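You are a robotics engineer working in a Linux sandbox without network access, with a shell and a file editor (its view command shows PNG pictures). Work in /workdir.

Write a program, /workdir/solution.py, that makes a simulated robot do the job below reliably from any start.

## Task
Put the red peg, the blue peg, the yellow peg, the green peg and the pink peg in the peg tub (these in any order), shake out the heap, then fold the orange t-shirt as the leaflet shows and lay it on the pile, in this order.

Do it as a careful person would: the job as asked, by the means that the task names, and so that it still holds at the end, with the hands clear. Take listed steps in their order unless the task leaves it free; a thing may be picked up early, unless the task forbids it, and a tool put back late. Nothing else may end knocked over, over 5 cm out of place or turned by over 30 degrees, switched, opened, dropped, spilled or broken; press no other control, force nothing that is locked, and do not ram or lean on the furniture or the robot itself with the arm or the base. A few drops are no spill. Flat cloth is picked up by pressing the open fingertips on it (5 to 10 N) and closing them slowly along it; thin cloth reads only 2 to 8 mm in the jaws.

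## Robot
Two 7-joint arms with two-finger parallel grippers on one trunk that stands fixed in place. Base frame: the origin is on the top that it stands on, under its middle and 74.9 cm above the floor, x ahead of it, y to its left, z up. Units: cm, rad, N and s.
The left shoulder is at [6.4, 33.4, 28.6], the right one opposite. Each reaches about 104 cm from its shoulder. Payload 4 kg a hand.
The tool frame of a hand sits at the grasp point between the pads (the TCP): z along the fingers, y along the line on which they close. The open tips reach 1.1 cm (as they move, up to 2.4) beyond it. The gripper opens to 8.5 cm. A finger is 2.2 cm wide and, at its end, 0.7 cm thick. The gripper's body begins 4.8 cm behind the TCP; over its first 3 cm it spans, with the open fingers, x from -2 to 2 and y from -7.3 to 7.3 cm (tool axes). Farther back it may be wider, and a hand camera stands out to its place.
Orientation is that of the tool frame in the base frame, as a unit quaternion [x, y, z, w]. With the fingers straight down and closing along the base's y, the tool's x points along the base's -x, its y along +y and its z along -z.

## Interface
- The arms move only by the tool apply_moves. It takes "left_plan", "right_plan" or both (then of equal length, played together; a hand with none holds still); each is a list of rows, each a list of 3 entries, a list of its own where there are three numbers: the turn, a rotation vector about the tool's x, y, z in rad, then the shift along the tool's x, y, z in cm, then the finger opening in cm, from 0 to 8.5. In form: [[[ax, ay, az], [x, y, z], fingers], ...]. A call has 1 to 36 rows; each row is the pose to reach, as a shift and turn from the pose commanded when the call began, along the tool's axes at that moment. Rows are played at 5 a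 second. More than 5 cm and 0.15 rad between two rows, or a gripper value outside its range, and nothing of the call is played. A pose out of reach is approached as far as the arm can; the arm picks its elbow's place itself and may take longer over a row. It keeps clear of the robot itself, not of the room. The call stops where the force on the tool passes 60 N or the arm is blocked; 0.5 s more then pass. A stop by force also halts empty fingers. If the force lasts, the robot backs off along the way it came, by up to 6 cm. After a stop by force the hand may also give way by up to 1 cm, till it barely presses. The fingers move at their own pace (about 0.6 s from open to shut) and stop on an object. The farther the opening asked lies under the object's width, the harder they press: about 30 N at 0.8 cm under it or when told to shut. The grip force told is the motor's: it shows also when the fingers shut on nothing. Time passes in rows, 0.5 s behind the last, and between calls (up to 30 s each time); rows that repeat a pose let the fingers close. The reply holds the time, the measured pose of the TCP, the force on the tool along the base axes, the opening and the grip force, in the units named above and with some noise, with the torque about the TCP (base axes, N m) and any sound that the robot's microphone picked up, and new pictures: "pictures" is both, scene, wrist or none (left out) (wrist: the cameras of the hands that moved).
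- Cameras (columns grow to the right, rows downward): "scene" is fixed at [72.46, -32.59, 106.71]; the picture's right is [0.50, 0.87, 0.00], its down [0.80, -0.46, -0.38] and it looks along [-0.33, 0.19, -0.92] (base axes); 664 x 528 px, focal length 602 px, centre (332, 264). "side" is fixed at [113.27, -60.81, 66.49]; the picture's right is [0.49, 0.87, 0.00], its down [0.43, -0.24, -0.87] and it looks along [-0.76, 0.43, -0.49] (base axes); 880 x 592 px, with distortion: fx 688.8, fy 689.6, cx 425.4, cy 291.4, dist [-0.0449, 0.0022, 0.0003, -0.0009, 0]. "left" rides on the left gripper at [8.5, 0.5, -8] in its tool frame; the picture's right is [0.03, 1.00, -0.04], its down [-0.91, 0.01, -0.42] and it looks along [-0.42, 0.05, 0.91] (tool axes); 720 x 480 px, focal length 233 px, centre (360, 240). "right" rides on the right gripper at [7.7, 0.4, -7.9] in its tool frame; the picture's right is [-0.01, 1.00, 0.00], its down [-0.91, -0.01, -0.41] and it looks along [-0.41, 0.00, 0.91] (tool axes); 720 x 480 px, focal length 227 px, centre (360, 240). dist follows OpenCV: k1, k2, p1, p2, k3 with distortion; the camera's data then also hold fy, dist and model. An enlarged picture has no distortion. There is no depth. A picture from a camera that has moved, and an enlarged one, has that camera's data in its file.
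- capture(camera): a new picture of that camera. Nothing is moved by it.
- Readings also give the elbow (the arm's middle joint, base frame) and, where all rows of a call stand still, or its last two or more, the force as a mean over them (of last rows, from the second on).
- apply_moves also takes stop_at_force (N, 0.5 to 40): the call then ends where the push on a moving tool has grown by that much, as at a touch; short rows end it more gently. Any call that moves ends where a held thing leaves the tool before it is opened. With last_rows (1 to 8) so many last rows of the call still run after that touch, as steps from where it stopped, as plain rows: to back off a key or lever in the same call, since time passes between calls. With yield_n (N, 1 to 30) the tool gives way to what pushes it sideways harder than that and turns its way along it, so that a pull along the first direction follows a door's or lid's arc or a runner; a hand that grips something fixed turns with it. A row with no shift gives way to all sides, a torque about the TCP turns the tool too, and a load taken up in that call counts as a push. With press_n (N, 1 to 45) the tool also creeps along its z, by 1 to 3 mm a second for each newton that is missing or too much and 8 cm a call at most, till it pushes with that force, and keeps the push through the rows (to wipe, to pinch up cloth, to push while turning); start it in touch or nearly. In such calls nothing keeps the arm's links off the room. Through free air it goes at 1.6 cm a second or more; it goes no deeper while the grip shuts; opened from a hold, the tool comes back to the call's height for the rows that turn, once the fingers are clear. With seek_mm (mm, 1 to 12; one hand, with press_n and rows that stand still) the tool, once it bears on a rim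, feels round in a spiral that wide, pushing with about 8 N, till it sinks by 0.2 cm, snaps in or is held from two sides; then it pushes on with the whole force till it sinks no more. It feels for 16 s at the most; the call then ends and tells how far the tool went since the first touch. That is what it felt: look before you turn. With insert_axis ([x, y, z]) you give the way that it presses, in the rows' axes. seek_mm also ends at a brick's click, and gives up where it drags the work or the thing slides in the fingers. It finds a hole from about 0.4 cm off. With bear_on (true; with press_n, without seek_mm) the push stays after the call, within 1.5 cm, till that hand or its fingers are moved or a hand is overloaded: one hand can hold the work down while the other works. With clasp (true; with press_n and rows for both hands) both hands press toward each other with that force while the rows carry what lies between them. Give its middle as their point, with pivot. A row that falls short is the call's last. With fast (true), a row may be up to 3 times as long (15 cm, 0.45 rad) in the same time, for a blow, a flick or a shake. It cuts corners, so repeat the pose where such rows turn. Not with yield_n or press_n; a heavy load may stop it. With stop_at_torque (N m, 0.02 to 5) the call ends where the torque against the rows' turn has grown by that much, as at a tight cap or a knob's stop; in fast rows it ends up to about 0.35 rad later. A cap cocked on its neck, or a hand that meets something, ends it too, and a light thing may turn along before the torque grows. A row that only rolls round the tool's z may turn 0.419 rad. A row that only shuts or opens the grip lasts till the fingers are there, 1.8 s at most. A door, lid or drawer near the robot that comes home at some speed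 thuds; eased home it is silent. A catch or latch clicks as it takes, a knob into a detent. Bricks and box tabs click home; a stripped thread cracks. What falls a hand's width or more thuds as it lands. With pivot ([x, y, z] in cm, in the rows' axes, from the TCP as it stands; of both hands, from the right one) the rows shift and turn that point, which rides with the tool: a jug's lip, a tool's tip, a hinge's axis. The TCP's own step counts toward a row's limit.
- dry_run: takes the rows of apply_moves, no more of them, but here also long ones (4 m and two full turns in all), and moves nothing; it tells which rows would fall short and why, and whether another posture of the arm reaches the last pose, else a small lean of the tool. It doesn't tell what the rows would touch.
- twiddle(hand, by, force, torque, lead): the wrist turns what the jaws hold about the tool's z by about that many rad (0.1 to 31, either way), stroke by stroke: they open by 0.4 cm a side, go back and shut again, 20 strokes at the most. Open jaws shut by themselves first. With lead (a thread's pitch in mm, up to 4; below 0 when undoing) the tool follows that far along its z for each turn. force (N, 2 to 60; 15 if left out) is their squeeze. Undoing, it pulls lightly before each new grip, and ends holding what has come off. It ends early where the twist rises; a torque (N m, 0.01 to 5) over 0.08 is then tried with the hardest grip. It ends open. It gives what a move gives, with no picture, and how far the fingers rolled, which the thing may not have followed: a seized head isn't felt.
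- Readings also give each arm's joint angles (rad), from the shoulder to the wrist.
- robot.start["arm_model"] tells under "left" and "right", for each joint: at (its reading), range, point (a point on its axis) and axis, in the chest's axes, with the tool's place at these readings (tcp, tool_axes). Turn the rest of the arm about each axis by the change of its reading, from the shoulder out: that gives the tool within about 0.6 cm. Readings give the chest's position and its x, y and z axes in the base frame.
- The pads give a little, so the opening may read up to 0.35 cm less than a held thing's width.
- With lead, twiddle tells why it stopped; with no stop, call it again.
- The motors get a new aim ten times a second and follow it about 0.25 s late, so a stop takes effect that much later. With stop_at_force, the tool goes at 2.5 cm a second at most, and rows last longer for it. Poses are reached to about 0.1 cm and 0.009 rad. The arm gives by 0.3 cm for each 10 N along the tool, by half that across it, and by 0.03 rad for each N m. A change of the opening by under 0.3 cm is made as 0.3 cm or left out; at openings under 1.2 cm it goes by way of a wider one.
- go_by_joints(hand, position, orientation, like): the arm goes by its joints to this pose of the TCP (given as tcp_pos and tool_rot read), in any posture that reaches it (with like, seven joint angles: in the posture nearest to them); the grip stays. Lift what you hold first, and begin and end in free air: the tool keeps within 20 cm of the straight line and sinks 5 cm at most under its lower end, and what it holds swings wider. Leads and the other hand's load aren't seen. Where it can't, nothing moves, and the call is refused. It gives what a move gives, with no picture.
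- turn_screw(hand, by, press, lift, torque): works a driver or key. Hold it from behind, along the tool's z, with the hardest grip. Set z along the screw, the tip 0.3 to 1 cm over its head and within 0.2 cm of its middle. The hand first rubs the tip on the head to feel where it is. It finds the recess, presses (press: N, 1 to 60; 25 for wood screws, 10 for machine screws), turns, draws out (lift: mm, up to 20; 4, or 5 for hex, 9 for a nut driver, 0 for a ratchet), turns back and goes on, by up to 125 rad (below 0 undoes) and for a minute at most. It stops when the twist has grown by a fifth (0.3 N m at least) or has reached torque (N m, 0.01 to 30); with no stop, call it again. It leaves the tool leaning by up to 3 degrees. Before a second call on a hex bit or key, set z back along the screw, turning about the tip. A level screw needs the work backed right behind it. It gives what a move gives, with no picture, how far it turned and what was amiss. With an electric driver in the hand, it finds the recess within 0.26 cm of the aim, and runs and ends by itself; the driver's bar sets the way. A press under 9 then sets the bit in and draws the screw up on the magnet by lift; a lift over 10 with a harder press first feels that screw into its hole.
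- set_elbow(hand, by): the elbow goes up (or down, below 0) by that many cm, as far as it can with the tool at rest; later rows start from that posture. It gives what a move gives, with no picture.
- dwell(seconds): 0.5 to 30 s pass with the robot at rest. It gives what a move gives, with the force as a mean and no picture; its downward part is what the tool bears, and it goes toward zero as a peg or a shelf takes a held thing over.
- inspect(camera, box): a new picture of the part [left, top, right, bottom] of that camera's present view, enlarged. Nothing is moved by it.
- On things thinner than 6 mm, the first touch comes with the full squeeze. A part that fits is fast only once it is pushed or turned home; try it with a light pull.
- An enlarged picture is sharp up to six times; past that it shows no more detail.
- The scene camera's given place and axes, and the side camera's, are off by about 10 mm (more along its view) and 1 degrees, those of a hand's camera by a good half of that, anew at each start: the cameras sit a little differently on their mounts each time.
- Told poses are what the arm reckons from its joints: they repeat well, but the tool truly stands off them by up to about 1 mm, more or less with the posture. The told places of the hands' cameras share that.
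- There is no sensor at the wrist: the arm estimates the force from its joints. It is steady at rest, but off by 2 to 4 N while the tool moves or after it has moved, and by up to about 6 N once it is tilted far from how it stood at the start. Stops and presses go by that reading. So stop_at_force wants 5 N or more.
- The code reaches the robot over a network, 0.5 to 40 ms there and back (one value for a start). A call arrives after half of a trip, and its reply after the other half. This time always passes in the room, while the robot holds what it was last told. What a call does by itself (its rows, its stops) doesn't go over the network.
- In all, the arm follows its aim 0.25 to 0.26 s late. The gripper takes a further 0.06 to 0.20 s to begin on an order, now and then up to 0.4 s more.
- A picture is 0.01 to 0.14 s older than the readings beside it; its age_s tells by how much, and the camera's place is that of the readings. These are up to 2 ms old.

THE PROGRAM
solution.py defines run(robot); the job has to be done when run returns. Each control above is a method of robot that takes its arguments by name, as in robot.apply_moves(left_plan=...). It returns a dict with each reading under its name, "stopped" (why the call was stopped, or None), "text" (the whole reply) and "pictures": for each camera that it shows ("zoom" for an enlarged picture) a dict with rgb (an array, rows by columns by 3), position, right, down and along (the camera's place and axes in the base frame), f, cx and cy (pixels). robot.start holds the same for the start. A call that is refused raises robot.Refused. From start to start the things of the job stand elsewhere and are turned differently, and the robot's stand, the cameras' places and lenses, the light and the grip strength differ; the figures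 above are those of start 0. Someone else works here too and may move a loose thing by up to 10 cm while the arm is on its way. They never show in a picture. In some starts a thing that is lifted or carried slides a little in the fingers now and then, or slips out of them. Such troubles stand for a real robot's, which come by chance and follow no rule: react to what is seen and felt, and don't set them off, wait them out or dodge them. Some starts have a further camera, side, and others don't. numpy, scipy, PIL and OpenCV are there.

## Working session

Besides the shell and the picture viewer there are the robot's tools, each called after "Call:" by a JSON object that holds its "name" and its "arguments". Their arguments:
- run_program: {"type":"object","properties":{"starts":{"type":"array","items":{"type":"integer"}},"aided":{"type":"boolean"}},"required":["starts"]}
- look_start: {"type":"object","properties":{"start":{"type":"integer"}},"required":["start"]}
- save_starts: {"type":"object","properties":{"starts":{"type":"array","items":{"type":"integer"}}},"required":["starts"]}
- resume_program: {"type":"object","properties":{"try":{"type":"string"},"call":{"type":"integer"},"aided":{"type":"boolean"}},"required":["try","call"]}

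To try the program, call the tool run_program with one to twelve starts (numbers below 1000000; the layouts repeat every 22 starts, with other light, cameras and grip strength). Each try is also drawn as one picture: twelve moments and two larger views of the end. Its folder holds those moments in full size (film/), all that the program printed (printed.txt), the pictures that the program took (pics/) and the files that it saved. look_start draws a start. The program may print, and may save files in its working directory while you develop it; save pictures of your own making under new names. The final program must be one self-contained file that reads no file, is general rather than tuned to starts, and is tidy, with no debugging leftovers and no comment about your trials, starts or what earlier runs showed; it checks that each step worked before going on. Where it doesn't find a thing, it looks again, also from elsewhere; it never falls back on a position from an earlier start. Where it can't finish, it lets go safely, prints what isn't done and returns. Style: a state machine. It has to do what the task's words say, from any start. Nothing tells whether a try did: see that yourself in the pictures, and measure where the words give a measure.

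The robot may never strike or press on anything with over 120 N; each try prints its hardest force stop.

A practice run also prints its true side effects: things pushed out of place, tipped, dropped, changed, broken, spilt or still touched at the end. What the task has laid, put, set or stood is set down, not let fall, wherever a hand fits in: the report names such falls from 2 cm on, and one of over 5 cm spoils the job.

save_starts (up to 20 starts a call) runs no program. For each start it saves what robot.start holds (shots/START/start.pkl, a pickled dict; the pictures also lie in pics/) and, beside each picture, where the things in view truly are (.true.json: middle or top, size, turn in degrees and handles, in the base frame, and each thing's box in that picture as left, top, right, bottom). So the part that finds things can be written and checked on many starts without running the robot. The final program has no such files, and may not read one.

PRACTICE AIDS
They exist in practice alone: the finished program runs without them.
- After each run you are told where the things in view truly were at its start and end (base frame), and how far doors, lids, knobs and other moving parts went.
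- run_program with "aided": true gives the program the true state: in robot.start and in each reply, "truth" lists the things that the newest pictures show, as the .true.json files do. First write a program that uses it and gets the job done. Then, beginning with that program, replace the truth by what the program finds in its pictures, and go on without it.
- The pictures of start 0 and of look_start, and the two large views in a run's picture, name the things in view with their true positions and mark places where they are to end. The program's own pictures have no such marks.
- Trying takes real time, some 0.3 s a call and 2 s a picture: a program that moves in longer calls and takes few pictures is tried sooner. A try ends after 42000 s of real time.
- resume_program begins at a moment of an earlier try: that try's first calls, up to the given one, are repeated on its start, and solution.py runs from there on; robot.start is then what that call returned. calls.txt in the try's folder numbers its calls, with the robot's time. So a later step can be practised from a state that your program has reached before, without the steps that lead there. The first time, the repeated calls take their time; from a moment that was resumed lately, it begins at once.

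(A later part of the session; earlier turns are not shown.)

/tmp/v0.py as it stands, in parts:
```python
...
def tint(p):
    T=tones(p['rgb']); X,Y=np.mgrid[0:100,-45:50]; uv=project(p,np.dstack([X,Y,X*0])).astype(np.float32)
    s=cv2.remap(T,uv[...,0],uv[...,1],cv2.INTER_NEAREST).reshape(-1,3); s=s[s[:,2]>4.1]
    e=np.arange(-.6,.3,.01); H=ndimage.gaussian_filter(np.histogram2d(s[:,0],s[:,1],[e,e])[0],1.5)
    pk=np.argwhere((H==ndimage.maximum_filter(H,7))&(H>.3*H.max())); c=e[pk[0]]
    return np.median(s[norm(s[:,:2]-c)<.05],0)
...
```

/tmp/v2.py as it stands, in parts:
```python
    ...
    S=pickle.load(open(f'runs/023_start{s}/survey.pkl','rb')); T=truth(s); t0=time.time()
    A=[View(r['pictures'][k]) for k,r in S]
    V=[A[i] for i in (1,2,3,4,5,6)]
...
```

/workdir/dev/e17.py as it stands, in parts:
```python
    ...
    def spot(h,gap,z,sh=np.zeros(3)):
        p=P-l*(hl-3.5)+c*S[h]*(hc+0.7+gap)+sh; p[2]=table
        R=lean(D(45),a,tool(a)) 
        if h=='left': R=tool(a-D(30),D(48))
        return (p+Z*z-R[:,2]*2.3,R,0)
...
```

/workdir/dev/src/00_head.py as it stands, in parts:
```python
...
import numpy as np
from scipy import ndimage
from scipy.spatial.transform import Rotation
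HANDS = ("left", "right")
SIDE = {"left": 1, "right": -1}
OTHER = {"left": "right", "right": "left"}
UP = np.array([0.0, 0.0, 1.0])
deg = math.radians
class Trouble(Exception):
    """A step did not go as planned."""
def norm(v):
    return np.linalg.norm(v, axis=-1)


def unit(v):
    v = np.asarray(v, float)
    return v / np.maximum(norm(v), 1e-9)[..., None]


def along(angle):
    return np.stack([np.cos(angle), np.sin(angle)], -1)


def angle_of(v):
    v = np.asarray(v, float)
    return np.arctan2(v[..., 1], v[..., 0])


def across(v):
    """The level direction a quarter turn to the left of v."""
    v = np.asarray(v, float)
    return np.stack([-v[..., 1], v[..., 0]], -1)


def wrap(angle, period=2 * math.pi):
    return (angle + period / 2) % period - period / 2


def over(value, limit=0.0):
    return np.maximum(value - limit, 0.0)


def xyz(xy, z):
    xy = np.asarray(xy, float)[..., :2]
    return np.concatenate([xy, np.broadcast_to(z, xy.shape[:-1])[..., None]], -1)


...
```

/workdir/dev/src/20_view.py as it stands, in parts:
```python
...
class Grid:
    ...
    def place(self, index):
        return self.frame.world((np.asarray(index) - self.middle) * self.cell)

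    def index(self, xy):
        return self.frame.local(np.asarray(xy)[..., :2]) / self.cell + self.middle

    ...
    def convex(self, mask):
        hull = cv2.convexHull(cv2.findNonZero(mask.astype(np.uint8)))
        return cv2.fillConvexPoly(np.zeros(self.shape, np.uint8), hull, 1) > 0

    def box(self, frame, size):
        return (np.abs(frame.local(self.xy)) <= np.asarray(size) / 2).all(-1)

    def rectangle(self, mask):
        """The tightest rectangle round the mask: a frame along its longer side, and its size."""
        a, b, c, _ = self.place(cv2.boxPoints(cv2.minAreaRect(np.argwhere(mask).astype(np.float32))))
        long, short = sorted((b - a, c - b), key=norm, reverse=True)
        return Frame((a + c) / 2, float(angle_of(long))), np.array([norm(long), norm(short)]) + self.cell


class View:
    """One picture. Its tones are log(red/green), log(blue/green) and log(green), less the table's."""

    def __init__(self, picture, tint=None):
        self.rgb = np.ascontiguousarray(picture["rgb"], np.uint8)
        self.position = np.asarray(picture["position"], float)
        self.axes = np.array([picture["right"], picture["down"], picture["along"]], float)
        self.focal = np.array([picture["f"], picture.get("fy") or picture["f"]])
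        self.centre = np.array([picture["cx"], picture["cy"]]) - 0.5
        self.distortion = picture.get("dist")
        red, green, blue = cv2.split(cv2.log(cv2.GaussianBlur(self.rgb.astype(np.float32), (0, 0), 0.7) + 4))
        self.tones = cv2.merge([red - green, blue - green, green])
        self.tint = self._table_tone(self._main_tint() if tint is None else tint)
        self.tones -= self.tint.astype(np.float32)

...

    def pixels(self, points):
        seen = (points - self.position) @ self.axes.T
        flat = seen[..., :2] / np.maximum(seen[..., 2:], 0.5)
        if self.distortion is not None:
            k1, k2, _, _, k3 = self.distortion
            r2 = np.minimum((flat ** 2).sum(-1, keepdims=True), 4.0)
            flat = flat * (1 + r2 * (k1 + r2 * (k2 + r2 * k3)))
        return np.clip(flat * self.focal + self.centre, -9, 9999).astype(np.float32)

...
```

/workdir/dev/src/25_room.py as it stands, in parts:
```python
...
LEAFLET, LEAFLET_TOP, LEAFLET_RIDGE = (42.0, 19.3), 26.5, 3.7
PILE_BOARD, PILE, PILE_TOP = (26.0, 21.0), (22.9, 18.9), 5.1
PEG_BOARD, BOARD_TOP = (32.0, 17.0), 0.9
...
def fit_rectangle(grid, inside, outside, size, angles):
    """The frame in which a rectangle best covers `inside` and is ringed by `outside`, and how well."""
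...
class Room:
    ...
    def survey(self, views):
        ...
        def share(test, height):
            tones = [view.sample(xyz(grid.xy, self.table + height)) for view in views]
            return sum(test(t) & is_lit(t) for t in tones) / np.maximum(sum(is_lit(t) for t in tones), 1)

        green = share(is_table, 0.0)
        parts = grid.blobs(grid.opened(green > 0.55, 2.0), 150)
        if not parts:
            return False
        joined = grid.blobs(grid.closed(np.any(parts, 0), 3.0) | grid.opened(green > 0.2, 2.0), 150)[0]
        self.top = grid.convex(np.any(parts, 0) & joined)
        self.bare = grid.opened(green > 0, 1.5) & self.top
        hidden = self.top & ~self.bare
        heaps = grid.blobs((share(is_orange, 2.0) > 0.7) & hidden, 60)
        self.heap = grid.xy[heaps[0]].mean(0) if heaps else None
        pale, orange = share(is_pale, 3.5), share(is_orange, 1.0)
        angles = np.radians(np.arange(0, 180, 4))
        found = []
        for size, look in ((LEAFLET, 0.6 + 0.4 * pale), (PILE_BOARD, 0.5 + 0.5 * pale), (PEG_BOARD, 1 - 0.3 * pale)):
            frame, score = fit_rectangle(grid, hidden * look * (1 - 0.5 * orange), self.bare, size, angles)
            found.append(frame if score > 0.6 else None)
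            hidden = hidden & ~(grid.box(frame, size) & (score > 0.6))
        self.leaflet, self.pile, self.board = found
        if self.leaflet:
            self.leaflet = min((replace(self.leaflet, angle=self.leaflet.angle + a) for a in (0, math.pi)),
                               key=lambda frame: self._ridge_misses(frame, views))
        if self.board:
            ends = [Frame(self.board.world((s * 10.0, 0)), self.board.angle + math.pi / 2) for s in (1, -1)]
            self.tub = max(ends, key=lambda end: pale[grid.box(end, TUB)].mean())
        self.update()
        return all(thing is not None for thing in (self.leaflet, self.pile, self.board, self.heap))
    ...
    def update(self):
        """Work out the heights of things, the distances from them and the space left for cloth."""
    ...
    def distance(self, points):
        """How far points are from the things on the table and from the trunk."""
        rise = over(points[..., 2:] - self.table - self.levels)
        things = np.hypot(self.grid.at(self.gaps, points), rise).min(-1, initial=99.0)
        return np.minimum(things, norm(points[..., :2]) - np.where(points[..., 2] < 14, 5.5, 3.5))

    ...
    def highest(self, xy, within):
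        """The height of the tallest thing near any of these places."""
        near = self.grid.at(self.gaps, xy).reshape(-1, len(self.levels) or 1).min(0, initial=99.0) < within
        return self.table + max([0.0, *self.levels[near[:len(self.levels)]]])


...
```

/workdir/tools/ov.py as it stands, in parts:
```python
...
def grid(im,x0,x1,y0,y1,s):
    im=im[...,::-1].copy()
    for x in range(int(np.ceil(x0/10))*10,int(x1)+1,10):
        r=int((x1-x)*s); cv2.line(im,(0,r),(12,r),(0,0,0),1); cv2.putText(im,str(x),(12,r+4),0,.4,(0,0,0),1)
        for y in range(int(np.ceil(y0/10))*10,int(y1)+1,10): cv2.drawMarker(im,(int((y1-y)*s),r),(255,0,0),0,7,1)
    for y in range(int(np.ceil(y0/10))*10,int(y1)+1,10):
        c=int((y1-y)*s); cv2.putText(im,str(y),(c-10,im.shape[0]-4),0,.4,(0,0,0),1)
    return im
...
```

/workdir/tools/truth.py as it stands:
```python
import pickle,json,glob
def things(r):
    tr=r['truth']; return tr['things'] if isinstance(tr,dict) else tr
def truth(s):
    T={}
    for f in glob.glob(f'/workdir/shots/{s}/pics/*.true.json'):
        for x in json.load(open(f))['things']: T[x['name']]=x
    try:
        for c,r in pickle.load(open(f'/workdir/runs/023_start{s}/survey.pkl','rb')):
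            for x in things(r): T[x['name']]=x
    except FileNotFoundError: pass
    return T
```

```bash
cd /workdir; sed -i 's/^from scipy import ndimage$/from scipy import ndimage\nfrom scipy.optimize import least_squares/' dev/src/00_head.py
cat > dev/src/10_arms.py <<'E'
# ---------------------------------------------------------------- the arms

SHOULDER = {hand: np.array([6.0, 33.0 * SIDE[hand], 28.6]) for hand in HANDS}
REST = {hand: np.array([42.0, 44.0 * SIDE[hand], 36.0]) for hand in HANDS}
UPPER_ARM, FOREARM, WRIST_TO_TCP = 42.1, 31.4, 31.0
UNDOABLE = 30.0

# The longest step and turn of a row; the last of these needs fast rows.
GENTLE, STEADY, BRISK = (2.5, 0.12), (4.2, 0.13), (9.0, 0.3)


def hand_balls(grip):
    """Balls (x, y, z, radius) that enclose the hand, in its tool frame; the first five lie on its axis."""
    finger, knuckle = grip / 2 + 0.4, 3.0 + grip / 4
    return np.array([(0, 0, -3, 1.5), (0, 0, -11, 4.5), (0, 0, -17, 4.2), (0, 0, -24, 4.5), (0, 0, -31, 5.2),
                     (0, finger, -1, 1.0), (0, -finger, -1, 1.0), (0, knuckle, -5.5, 2.3), (0, -knuckle, -5.5, 2.3),
                     (8.5, 0, -8.5, 2.6), (-3.9, 0, -11, 2.3), (6, 2.3, -17.5, 3), (6, -2.3, -17.5, 3)], float)


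def tip_offset(axes, grip):
    """From the TCP to the lowest edge of the fingertips."""
    beyond = np.sqrt(5.715 ** 2 - (np.asarray(grip) / 2 - 0.55) ** 2) - 3.27
    return axes[..., 2] * beyond[..., None] - axes[..., 0] * np.clip(5 * axes[..., 2:, 0], -1, 1)


def tool_axes(heading, lean):
    """The camera's side faces `heading`; then the fingertips swing out from straight down by `lean`."""
    turn = Rotation.from_rotvec(xyz(-across(lean), 0.0)) * Rotation.from_rotvec(np.asarray(heading)[..., None] * UP)
    return turn.as_matrix() * [1, -1, -1]


def tool_of(poses):
    """The TCP and tool axes of poses, which are (fingertip x, y, z, heading, lean x, lean y, grip)."""
    axes = tool_axes(poses[..., 3], poses[..., 4:6])
    return poses[..., :3] - tip_offset(axes, poses[..., 6]), axes


def azimuth(hand, point):
    return angle_of(np.asarray(point)[..., :2] - SHOULDER[hand][:2])


def raised_elbow(hand, wrist):
    """The centre of the circle that the elbow can swing round, and the elbow at its highest."""
    span = np.clip(norm(wrist - SHOULDER[hand]), 12.0, UPPER_ARM + FOREARM - 0.05)[..., None]
    line = unit(wrist - SHOULDER[hand])
    foot = (UPPER_ARM ** 2 - FOREARM ** 2 + span ** 2) / (2 * span)
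    centre = SHOULDER[hand] + foot * line
    return centre, centre + np.sqrt(UPPER_ARM ** 2 - foot ** 2) * unit(UP - line * line[..., 2:])


def strain(hand, points):
    """A quick measure of how awkward places are for a hand's fingertips."""
    radius = norm(points[..., :2] - SHOULDER[hand][:2])
    upright, leaning = (np.sqrt(over(72.0 ** 2 - (points[..., 2] + 33.4 * math.cos(lean) - 28.6) ** 2))
                        + 33.4 * math.sin(lean) for lean in (deg(10), deg(60)))
    far = 2.0 * (over(radius, upright) / (leaning - upright)) ** 2 + 3.0 * over(radius, leaning - 1)
    return far + (over(28.0, radius) / 8) ** 3 + over(15.0, norm(points[..., :2] - SHOULDER[OTHER[hand]][:2]))


def pair_strain(left, right):
    """The same for both hands, with the cost of arms that come close or cross."""
    gaps = []
    for hand, own, other in (("left", left, right), ("right", right, left)):
        arm, offset = own[..., :2] - SHOULDER[hand][:2], other[..., :2] - SHOULDER[hand][:2]
        beside = -SIDE[hand] * (across(unit(arm)) * offset).sum(-1)
        gaps.append(np.where((unit(arm) * offset).sum(-1) < norm(arm), beside, norm(offset - arm)))
    return strain("left", left) + strain("right", right) + (over(11.0, np.minimum(*gaps)) / 7) ** 2


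@dataclass
class Way:
    """A point of a path for the fingertips; the planner picks how the hand is turned there."""
    at: np.ndarray
    grip: float = 0.0
    jaws: float = None          # if given, the jaws close level, along this direction
    slack: float = 0.0          # or up to this far off it
    tilt: float = deg(50)       # and the hand tilts about that line by no more than this
    cant: float = 0.0           # how far the jaws may be out of level
    turn: float = 0.0           # how far what is held has turned since the last point
    sees: np.ndarray = None     # if given, `at` is a place for the camera, which has to see these points


class Stances:
    """The poses that a hand might take at one point of a path, with the room they need and their cost."""

    def __init__(self, hand, poses, cost, room):
        tcp, axes = tool_of(poses)
        shoulder, wrist = SHOULDER[hand], tcp - WRIST_TO_TCP * axes[..., 2]
        elbow = raised_elbow(hand, wrist)[1]
        on_hand = hand_balls(poses[0, 6])
        on_arm = [wrist + f * (elbow - wrist) for f in (0.25, 0.5, 0.75, 1.0)]
        on_arm += [elbow + f * (shoulder - elbow) for f in (0.25, 0.5, 0.75)]
        balls = np.concatenate([tcp[:, None] + on_hand[:, :3] @ axes.transpose(0, 2, 1), np.stack(on_arm, 1)], 1)
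        self.radii = np.array([*on_hand[:, 3], 4.6, 4.6, 4.8, 6.0, 5.0, 5.0, 5.0])
        cost = cost + self._joint_cost(shoulder, elbow, wrist, axes) + 0.5 * norm(poses[:, 4:6])
        keep = cost < cost.min() + 25
        cost, poses, balls = cost[keep], poses[keep], balls[keep]
        bulky = self.radii > 2
        columns = np.min([np.hypot(norm(balls[:, :13, :2] - s[:2]), over(balls[:, :13, 2], 30.0))
                          for s in SHOULDER.values()], 0) - np.where(balls[:, :13, 2] > 20, 5.5, 4.6)
        cost += 3.0 * over(self.radii + 1.5, room.distance(balls))[:, bulky].sum(1)
        cost += 6.0 * over(self.radii + 0.5, balls[..., 2] - room.table)[:, bulky].sum(1)
        cost += 3.0 * over(self.radii[:13] + 1.5, columns).sum(1)
        keep = np.argsort(cost)[:450]
        self.poses, self.cost, self.balls = poses[keep], cost[keep], balls[keep]

    @staticmethod
    def _joint_cost(shoulder, elbow, wrist, axes):
        span, forearm = norm(wrist - shoulder), unit(wrist - elbow)
        outward = unit(xyz(wrist - shoulder, 0.0))
        pitch = np.arcsin((unit(elbow - shoulder) * outward).sum(-1))
        hinge = np.cross(forearm, axes[..., 2])
        bend = np.arccos(np.clip((forearm * axes[..., 2]).sum(-1), -1, 1))
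        droop = np.arcsin(np.clip((hinge * np.cross(UP, outward)).sum(-1), -1, 1))
        roll = np.arccos(np.clip(-(unit(hinge) * axes[..., 1]).sum(-1), -1, 1))
        return (12 * over(span, 72.0) + 0.05 * over(span, 67.0) + 12 * over(26.0, span) + 1.5 * over(deg(10), pitch)
                + 40 * over(bend, deg(110)) + 12 * over(deg(18), droop) + 20 * over(roll, deg(145)) + 0.04 * roll ** 2)

    def crowding(self, other, choice, slim):
        """The cost of coming near the other arm; a slim arm has nothing standing off its axis."""
        use = np.r_[0:5, 13:20] if slim else np.arange(20)
        balls, radii = other.balls[choice, use], other.radii[use]
        flat = self.balls.reshape(-1, 3)
        apart = np.sqrt(over((flat ** 2).sum(1)[:, None] + (balls ** 2).sum(1) - 2 * flat @ balls.T))
        gap = ((apart - radii).min(1).reshape(len(self.poses), -1) - self.radii).min(1)
        return 6.0 * over(1.0, gap) + 0.15 * over(4.0, gap)


class Arms:
    """Plans and plays the moves of both arms."""

    def __init__(self, robot, room):
        self.robot, self.room, self.now = robot, room, robot.start
        self.grip = {hand: min(8.5, self.opening(hand)) for hand in HANDS}
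        self.mount = {}
        for hand in HANDS:
            picture = robot.start["pictures"].get(hand) or robot.capture(camera=hand)["pictures"][hand]
            tcp, axes = self.tool(hand)
            self.mount[hand] = ((picture["position"] - tcp) @ axes,
                                np.array([picture["right"], picture["down"], picture["along"]]) @ axes,
                                np.array([picture["cx"], picture["cy"]]) / picture["f"])

    def tool(self, hand):
        return np.array(self.now[hand + "_tcp_pos"]), Rotation.from_quat(self.now[hand + "_tool_rot"]).as_matrix()

    def pose(self, hand):
        tcp, axes = self.tool(hand)
        tip = tcp + tip_offset(axes, self.grip[hand])
        lean = unit(axes[:2, 2]) * math.acos(min(1.0, -axes[2, 2]))
        upright = Rotation.from_rotvec(xyz(across(lean), 0.0)).apply(axes[:, 0])
        heading = azimuth(hand, tip) + wrap(angle_of(upright) - azimuth(hand, tip))
        return np.array([*tip, heading, *lean, self.grip[hand]])

    def tip(self, hand):
        return self.pose(hand)[:3]

    def opening(self, hand):
        return float(self.now[hand + "_opening"])

    def force(self, hand):
        return np.array(self.now[hand + "_wrist_force"])

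    def call(self, control, **arguments):
        try:
            reply = getattr(self.robot, control)(**arguments)
        except self.robot.Refused as refusal:
            raise Trouble(f"{control} was refused: {refusal}") from refusal
        if "left_tcp_pos" in reply:
            self.now = reply
        return reply

    # ---- planning

    def stances(self, hand, way):
        facing = azimuth(hand, way.at)
        if way.jaws is None:
            turn, out, side = (np.radians(a).ravel() for a in np.meshgrid(
                np.arange(-150, 151, 15), (-45, -30, -15, 0, 12, 24, 36, 48, 60, 70), (-32, -14, 0, 14, 32)))
            heading = round(facing / deg(15)) * deg(15) + turn
            lean, cost = out[:, None] * along(facing) + side[:, None] * across(along(facing)), 0 * turn
        else:
            off, flip, out, side = (a.ravel() for a in np.meshgrid(
                np.linspace(-way.slack, way.slack, 1 + 2 * math.ceil(way.slack / deg(15) - 0.01)), (-1, 0, 1),
                np.linspace(-way.tilt, way.tilt, 1 + 2 * math.ceil(way.tilt / deg(7))),
                np.linspace(-way.cant, way.cant, 1 + 2 * math.ceil(way.cant / deg(8)))))
            heading = facing + wrap(way.jaws + math.pi / 2 + off - facing, math.pi) + flip * math.pi
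            lean = out[:, None] * along(heading) + side[:, None] * across(along(heading))
            cost = 1.5 * off ** 2 + out ** 2 + 20 * side ** 2 + 99 * (np.abs(heading - facing) > deg(165))
        tips = np.tile(np.asarray(way.at, float), (len(heading), 1))
        if way.sees is not None:
            shifts = np.repeat([-24.0, -16.0, -8.0, 0.0, 10.0], len(heading))
            heading, lean = np.tile(heading, 5), np.tile(lean, (5, 1))
            tips, cost = self._viewpoints(hand, way, way.at + shifts[:, None] * xyz(along(facing), 0.0), heading, lean)
            cost += 0.1 * np.abs(shifts)
        keep = cost < cost.min() + 12
        poses = np.column_stack([tips, heading, lean, np.full(len(tips), way.grip)])
        return Stances(hand, poses[keep], cost[keep], self.room)

    def _viewpoints(self, hand, way, cameras, heading, lean):
        """The fingertips' places for these places of the camera, and the cost of what it would miss."""
        offset, camera_axes, half_field = self.mount[hand]
        axes = tool_axes(heading, lean)
        rays = unit(way.sees - cameras[:, None]) @ axes
        seen = rays @ camera_axes.T
        outside = over(np.abs(np.arctan2(seen[..., :2], seen[..., 2:])), np.arctan(half_field) - 0.05).sum(-1)
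        covered = over(np.arctan2(-rays[..., 0], rays[..., 2]), math.atan2(offset[0] - 1.8, 2.5 - offset[2]))
        return cameras - axes @ offset + tip_offset(axes, way.grip), 25 * (outside + covered).max(1)

    def plan(self, ways, from_here=True):
        """The cheapest poses through each hand's ways, and the cost of the worst point and of the whole."""
        count = len(next(iter(ways.values())))
        stances, steps = {}, {}
        for hand in HANDS if from_here else ways:
            first = [Stances(hand, self.pose(hand)[None], 0.0, self.room)] if from_here else []
            for stance in first:
                stance.cost = np.zeros(1)
            stances[hand] = first + [self.stances(hand, way) for way in ways[hand]] if hand in ways else first * (count + 1)
            turns = [way.turn for way in ways[hand]][0 if from_here else 1:] if hand in ways else [0.0] * count
            steps[hand] = [self._step_cost(a.poses, b.poses, turn)
                           for a, b, turn in zip(stances[hand], stances[hand][1:], turns)]
        extra = {hand: [0.0] * len(stances[hand]) for hand in stances}
        chosen = {hand: self._cheapest(stances[hand], steps[hand], extra[hand]) for hand in stances}
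        for slim, hand in itertools.product((True, False), HANDS) if len(stances) == 2 else ():
            extra[hand] = [own.crowding(other, choice, slim) for own, other, choice
                           in zip(stances[hand], stances[OTHER[hand]], chosen[OTHER[hand]][0])]
            chosen[hand] = self._cheapest(stances[hand], steps[hand], extra[hand])
        worst = max((stance.cost + more)[choice] for hand in stances for stance, more, choice
                    in list(zip(stances[hand], extra[hand], chosen[hand][0]))[-count:])
        poses = {hand: np.array([s.poses[c] for s, c in zip(stances[hand], chosen[hand][0])])[-count:] for hand in ways}
        return poses, worst, sum(total for _, total in chosen.values())

    @staticmethod
    def _step_cost(before, after, turn):
        before, after = before.astype(np.float32), after.astype(np.float32)
        twist = np.abs(after[None, :, 3] - before[:, None, 3] - np.float32(turn))
        swing = np.hypot(after[None, :, 4] - before[:, None, 4], after[None, :, 5] - before[:, None, 5])
        stiff = 1.5 if max(before[0, 6], after[0, 6]) < 2 else 0.15
        short = 1 + 20 * math.exp(-norm(after[0, :3] - before[0, :3]) / 3)
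        return short * (stiff * twist + 0.3 * swing) + 0.2 * twist ** 2 + 0.6 * swing ** 2

    @staticmethod
    def _cheapest(stances, steps, extra):
        total, back = stances[0].cost + extra[0], []
        for stance, step, more in zip(stances[1:], steps, extra[1:]):
            through = total[:, None].astype(np.float32) + step
            back.append(through.argmin(0))
            total = through.min(0) + stance.cost + more
        choices = [int(total.argmin())]
        for pointers in reversed(back):
            choices.insert(0, int(pointers[choices[0]]))
        return choices, float(total.min())

    def cost(self, ways):
        return self.plan(ways, from_here=False)[2]

    # ---- moving

    def play(self, poses, pace=STEADY, hold=0, **options):
        """Go through the poses; returns whether a touch that was asked for ended the move."""
        paths = {hand: [self.pose(hand)] for hand in poses}
        for goals in zip(*poses.values()):
            rows = 1
            for path, goal in zip(paths.values(), goals):
                turn = math.hypot(goal[3] - path[-1][3], norm(goal[4:6] - path[-1][4:6]))
                rows = max(rows, math.ceil(norm(goal[:3] - path[-1][:3]) / pace[0]), math.ceil(turn / pace[1]))
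            while not all(self._within(np.linspace(path[-1], goal, rows + 1), pace)
                          for path, goal in zip(paths.values(), goals)):
                rows += 1
            for path, goal in zip(paths.values(), goals):
                path.extend(np.linspace(path[-1], goal, rows + 1)[1:])
        paths = {hand: np.array(path[1:] + path[-1:] * hold) for hand, path in paths.items()}
        if pace[0] > 5:
            options["fast"] = True
        for first in range(0, len(next(iter(paths.values()))), 36):
            part = {hand: path[first:first + 36] for hand, path in paths.items()}
            reply = self.call("apply_moves", pictures="none", **options,
                              **{hand + "_plan": self._rows(hand, path) for hand, path in part.items()})
            self.grip.update({hand: float(path[-1, 6]) for hand, path in part.items()})
            if reply["stopped"] and "stop_at_force" in options:
                return True
            if reply["stopped"]:
                raise Trouble(f"a move was stopped: {reply['stopped']}")
            if "press_n" not in options and any(norm(self.tip(h) - path[-1, :3]) > 1.5 for h, path in part.items()):
                raise Trouble("a move fell short")
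        return False

    @staticmethod
    def _within(path, pace):
        tcp, axes = tool_of(path)
        turns = Rotation.from_matrix(axes[:-1].transpose(0, 2, 1) @ axes[1:]).magnitude()
        return norm(np.diff(tcp, axis=0)).max() <= pace[0] + 0.5 and turns.max() <= pace[1] + 0.005

    def _rows(self, hand, path):
        origin, start = self.tool(hand)
        tcp, axes = tool_of(path)
        turns, shifts = Rotation.from_matrix(start.T @ axes).as_rotvec(), (tcp - origin) @ start
        return [[t.tolist(), s.tolist(), float(g)] for t, s, g in zip(turns, shifts, np.clip(path[:, 6], 0, 8.5))]

    def nudge(self, shifts, grip=None, **options):
        """Shift hands from where they are, through one offset or several, without turning them."""
        poses = {}
        for hand, offsets in shifts.items():
            poses[hand] = self.pose(hand) + np.pad(np.atleast_2d(offsets).astype(float), ((0, 0), (0, 4)))
            poses[hand][:, 6] = self.grip[hand] if grip is None else grip
        return self.play(poses, **options)

    def go(self, ways, then=None, **options):
        """Go through the ways, in poses from which the ways in `then` can follow."""
        count = len(next(iter(ways.values())))
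        then = then or {}
        more = max(map(len, then.values()), default=0)
        poses, worst, _ = self.plan({hand: path + then.get(hand, path[-1:] * more) for hand, path in ways.items()})
        if worst > UNDOABLE:
            raise Trouble("the arms can't get there")
        return self.play({hand: path[:count] for hand, path in poses.items()}, **options)

    def travel(self, goals, clearance, then=None):
        """Take empty hands over everything to their goals; a hand without one goes to its rest."""
        goals = dict(goals)
        for hand in HANDS:
            if hand not in goals and norm(self.tip(hand) - REST[hand]) > 2:
                goals[hand] = Way(REST[hand], max(self.grip[hand], 3.0))
        if not goals:
            return
        count = 1 + math.ceil(max(norm((goal.at - self.tip(hand))[:2]) for hand, goal in goals.items()) / 20)
        self.go({hand: self._arc(hand, goal, clearance, count) for hand, goal in goals.items()}, then, pace=BRISK)
        for hand in goals:
            self.raise_elbow(hand)

    def _arc(self, hand, goal, clearance, count):
        end = goal.at if goal.sees is None else self.stances(hand, goal).poses[0, :3]
        ends = [(azimuth(hand, p), norm(p[:2] - SHOULDER[hand][:2]), p[2]) for p in (self.tip(hand), end)]
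        fine, coarse = (np.linspace(*ends, n) for n in (25, count))
        track, stops = (SHOULDER[hand][:2] + along(p[:, 0]) * p[:, 1:2] for p in (fine, coarse))
        height = max(self.room.highest(track, 4.0) + 5.0, self.room.table + clearance)
        return [Way(xyz(xy, max(z, height)), goal.grip) for xy, z in zip(stops, coarse[:, 2])] + [goal]

    def swivel(self, hand):
        """How far the elbow has drifted from its highest place."""
        tcp, axes = self.tool(hand)
        return norm(raised_elbow(hand, tcp - WRIST_TO_TCP * axes[:, 2])[1] - self.now[hand + "_elbow"])

    def raise_elbow(self, hand):
        if self.swivel(hand) > 9:
            self.call("set_elbow", hand=hand, by=20)

    def unwind(self, hand, pose):
        """Go by the joints to a pose high over the table, elbow up and wrist unwound."""
        tcp, axes = tool_of(np.array([*pose, self.grip[hand]]))
        self.call("go_by_joints", hand=hand, position=tcp.tolist(), orientation=Rotation.from_matrix(axes).as_quat().tolist(),
                  like=[float(-SIDE[hand] * azimuth(hand, tcp)), 0.4, 0.0, 1.5, 0.0, 1.2, 0.0])


E
cat > dev/src/22_eyes.py <<'E'
class Eyes:
    """The hand cameras, with what their own pictures tell of how they sit on their brackets."""

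    def __init__(self, arms):
        self.arms = arms
        self.tint = dict.fromkeys(HANDS)
        self.error = np.zeros((2, 6))

    def take(self, hand):
        view = View(self.arms.call("capture", camera=hand)["pictures"][hand], hand, self.tint[hand])
        self.tint[hand] = view.tint if self.tint[hand] is None else self.tint[hand]
        return view.corrected(self.error)

    def enlarge(self, view, points):
        """A sharper picture of the part of a view that shows the points."""
        pixels, size = view.pixels(points), view.rgb.shape[1::-1]
        low, high = np.clip(pixels.min(0) - 8, 0, size), np.clip(pixels.max(0) + 8, 0, size)
        reply = self.arms.call("inspect", camera=view.hand, box=[int(v) for v in (*low, *high)])
        return View(reply["pictures"]["zoom"], view.hand, view.tint).corrected(self.error)

    def calibrate(self, views):
        """Shift and turn each camera on its bracket till the rays to marks seen in two views meet."""
        marks = [view.marks() for view in views]
        pairs = [(i, j, *marks[i][0][best.queryIdx], *marks[j][0][best.trainIdx])
                 for i, j in itertools.combinations(range(len(views)), 2) if min(len(marks[i][0]), len(marks[j][0])) > 2
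                 for best, second in cv2.BFMatcher().knnMatch(marks[i][1], marks[j][1], k=2)
                 if best.distance < 0.8 * second.distance]

        def misses(error, pairs):
            for view in views:
                view.corrected(error.reshape(2, 6))
            places, axes = np.array([v.position for v in views]), np.array([v.axes for v in views])
            i, j = pairs[:, :2].astype(int).T
            a, b = np.einsum("ni,nij->nj", pairs[:, 2:5], axes[i]), np.einsum("ni,nij->nj", pairs[:, 5:], axes[j])
            base, normal = places[j] - places[i], np.cross(a, b)
            depths = np.stack([(np.cross(base, ray) * normal).sum(1) for ray in (b, a)], 1) / (norm(normal)[:, None] ** 2 + 1e-9)
            sound = (depths.min(1) > 18) & (depths.max(1) < 250) & (norm(normal) > 0.1)
            return views[0].focal[0] * (base * unit(normal)).sum(1) / (norm(depths) + 1e-9), sound

        def residuals(error, scale):
            miss = misses(error, pairs)[0]
            return np.r_[np.sign(miss) * np.sqrt(np.log1p((miss / scale) ** 2)), error / 0.6]

        pairs = np.reshape(pairs, (-1, 8))
        miss, sound = misses(self.error, pairs)
        pairs = pairs[sound & (np.abs(miss) < 12)]
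        for scale in (3.0, 1.0, 0.4) if len(pairs) > 60 else ():
            self.error = least_squares(residuals, self.error.ravel(), args=(scale,)).x.reshape(2, 6)
        for view in views:
            view.corrected(self.error)


E
python3 - <<'E'
import re
p='/workdir/dev/src/20_view.py'; s=open(p).read()
s=s.replace('''    def __init__(self, picture, tint=None):
        self.rgb''','''    def __init__(self, picture, hand, tint=None):
        self.hand = hand
        self.rgb''')
s=s.replace('''        self.focal =''','''        self.told = self.position, self.axes
        self.focal =''')
s=s.replace('''        self.distortion = picture.get("dist")
''','''        self.distortion = None if picture.get("dist") is None else np.array(picture["dist"], float)
''')
s=s.replace('''    def pixels(self''','''    def corrected(self, errors):
        """Apply this camera's shift (cm) and turn (degrees) from where it is told to be."""
        error, (position, axes) = errors[HANDS.index(self.hand)], self.told
        self.position = position + error[:3] @ axes
        self.axes = Rotation.from_rotvec(np.radians(error[3:])).as_matrix() @ axes
        return self

    def marks(self):
        """Rays, in the camera's axes, to spots that can be told apart, and their descriptions."""
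        sift = cv2.SIFT_create(1200, contrastThreshold=0.015)
        spots, looks = sift.detectAndCompute(cv2.cvtColor(self.rgb, cv2.COLOR_RGB2GRAY), None)
        return unit(xyz((np.reshape([spot.pt for spot in spots], (-1, 2)) - 0.25 - self.centre) / self.focal, 1.0)), looks

    def pixels(self''')
open(p,'w').write(s)
p='/workdir/dev/src/25_room.py'; s=open(p).read()
s=s.replace('''        self.top = grid.convex(np.any(parts, 0) & joined)
''','''        self.top = grid.box(*grid.rectangle(np.any(parts, 0) & joined))
''')
s=s.replace('''        for size, look in ((LEAFLET, 0.6 + 0.4 * pale), (PILE_BOARD, 0.5 + 0.5 * pale), (PEG_BOARD, 1 - 0.3 * pale)):
            frame, score = fit_rectangle(grid, hidden * look * (1 - 0.5 * orange), self.bare, size, angles)
''','''        for size, look in ((PEG_BOARD, 1 - 0.25 * pale), (PILE_BOARD, 0.75 + 0.25 * pale), (LEAFLET, 0.75 + 0.25 * pale)):
            frame, score = fit_rectangle(grid, hidden * look * (1 - 0.5 * heap), self.bare, size, angles)
''')
s=s.replace("self.leaflet, self.pile, self.board = found","self.board, self.pile, self.leaflet = found")
s=s.replace("pale, orange = share(is_pale, 3.5), share(is_orange, 1.0)","pale, heap = share(is_pale, 3.5), heaps[0] if heaps else 0")
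open(p,'w').write(s)
E
sed -i "s/View(r\['pictures'\]\[k\])/View(r['pictures'][k],k)/" /tmp/v2.py; python3 /tmp/v2.py | grep True; for s in 0 1 2 3 4 5 6 7 8 9 10 11 12 13 14 15 16 17 18 19 20 21 22 23 24 25 26 27 28 29 30 31 32 33 34 35 36 37 38 39; do grep -l dist shots/$s/pics/000_{left,right}.json; done
```

```text
0 True 0.3s leaf [-1.5 -0.2]1 pile [1.5 0.1]1 board [-0.2 -0.7]0 tub [-0.1 -0.7]0 heap [0. 0.]
1 True 0.3s leaf ([-19.  10.],100) pile [-0.5  2.4]-2 board [-0.5 -0.4]-2 tub [-0.5 -0.1]-2 heap [-0. -0.]
3 True 0.2s leaf [ 34.8 -35.8]-72 pile [-43.4  34.9]71 board ([ 29. -23.],96) tub [ 0.3 -0.5]1 heap [ 1. -0.]
4 True 0.2s leaf [-1.   0.6]1 pile [ 0.8 -0.6]-2 board ([ 23. -20.],88) tub [-0.6 -0.8]1 heap [-0.  0.]
10 True 0.2s leaf [5.  2.1]3 pile [ 1.6 -0.3]-2 board [-0.  -0.9]0 tub [-0.1 -1. ]0 heap [0. 0.]
13 True 0.2s leaf [-0.8  1.3]-2 pile [2.6 0.6]-1 board [-0.5 -0.1]3 tub [-1.  -0.1]3 heap [0. 0.]
14 True 0.2s leaf ([-20.  -4.],32) pile [0.3 2.9]1 board [-0.4 -0.2]1 tub ([ 16. -22.],90) heap [4. 0.]
16 True 0.2s leaf [-0.3 -1. ]-2 pile ([-24.  -1.],124) board [ 0.  -0.5]-1 tub [-0.1 -0.5]-1 heap [0. 0.]
17 True 0.2s leaf ([-15.  18.],84) pile [0.4 1.5]-3 board [-1.2 -0.1]0 tub ([ 18. -17.],266) heap [0. 1.]
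19 True 0.2s leaf ([-14.  25.],88) pile [-0.7  1. ]-3 board [-1.7 -0.3]1 tub ([ 18. -18.],90) heap [-1.  1.]
20 True 0.2s leaf ([-16.  37.],76) pile [-0.4  1. ]-6 board ([ 22. -11.],172) tub ([ 12. -10.],262) heap [-0.  1.]
21 True 0.2s leaf [0.1 0.3]1 pile ([58. 32.],0) board [ 1.2 -0.5]-2 tub [ 1.3 -0.1]-2 heap [0. 0.]
```

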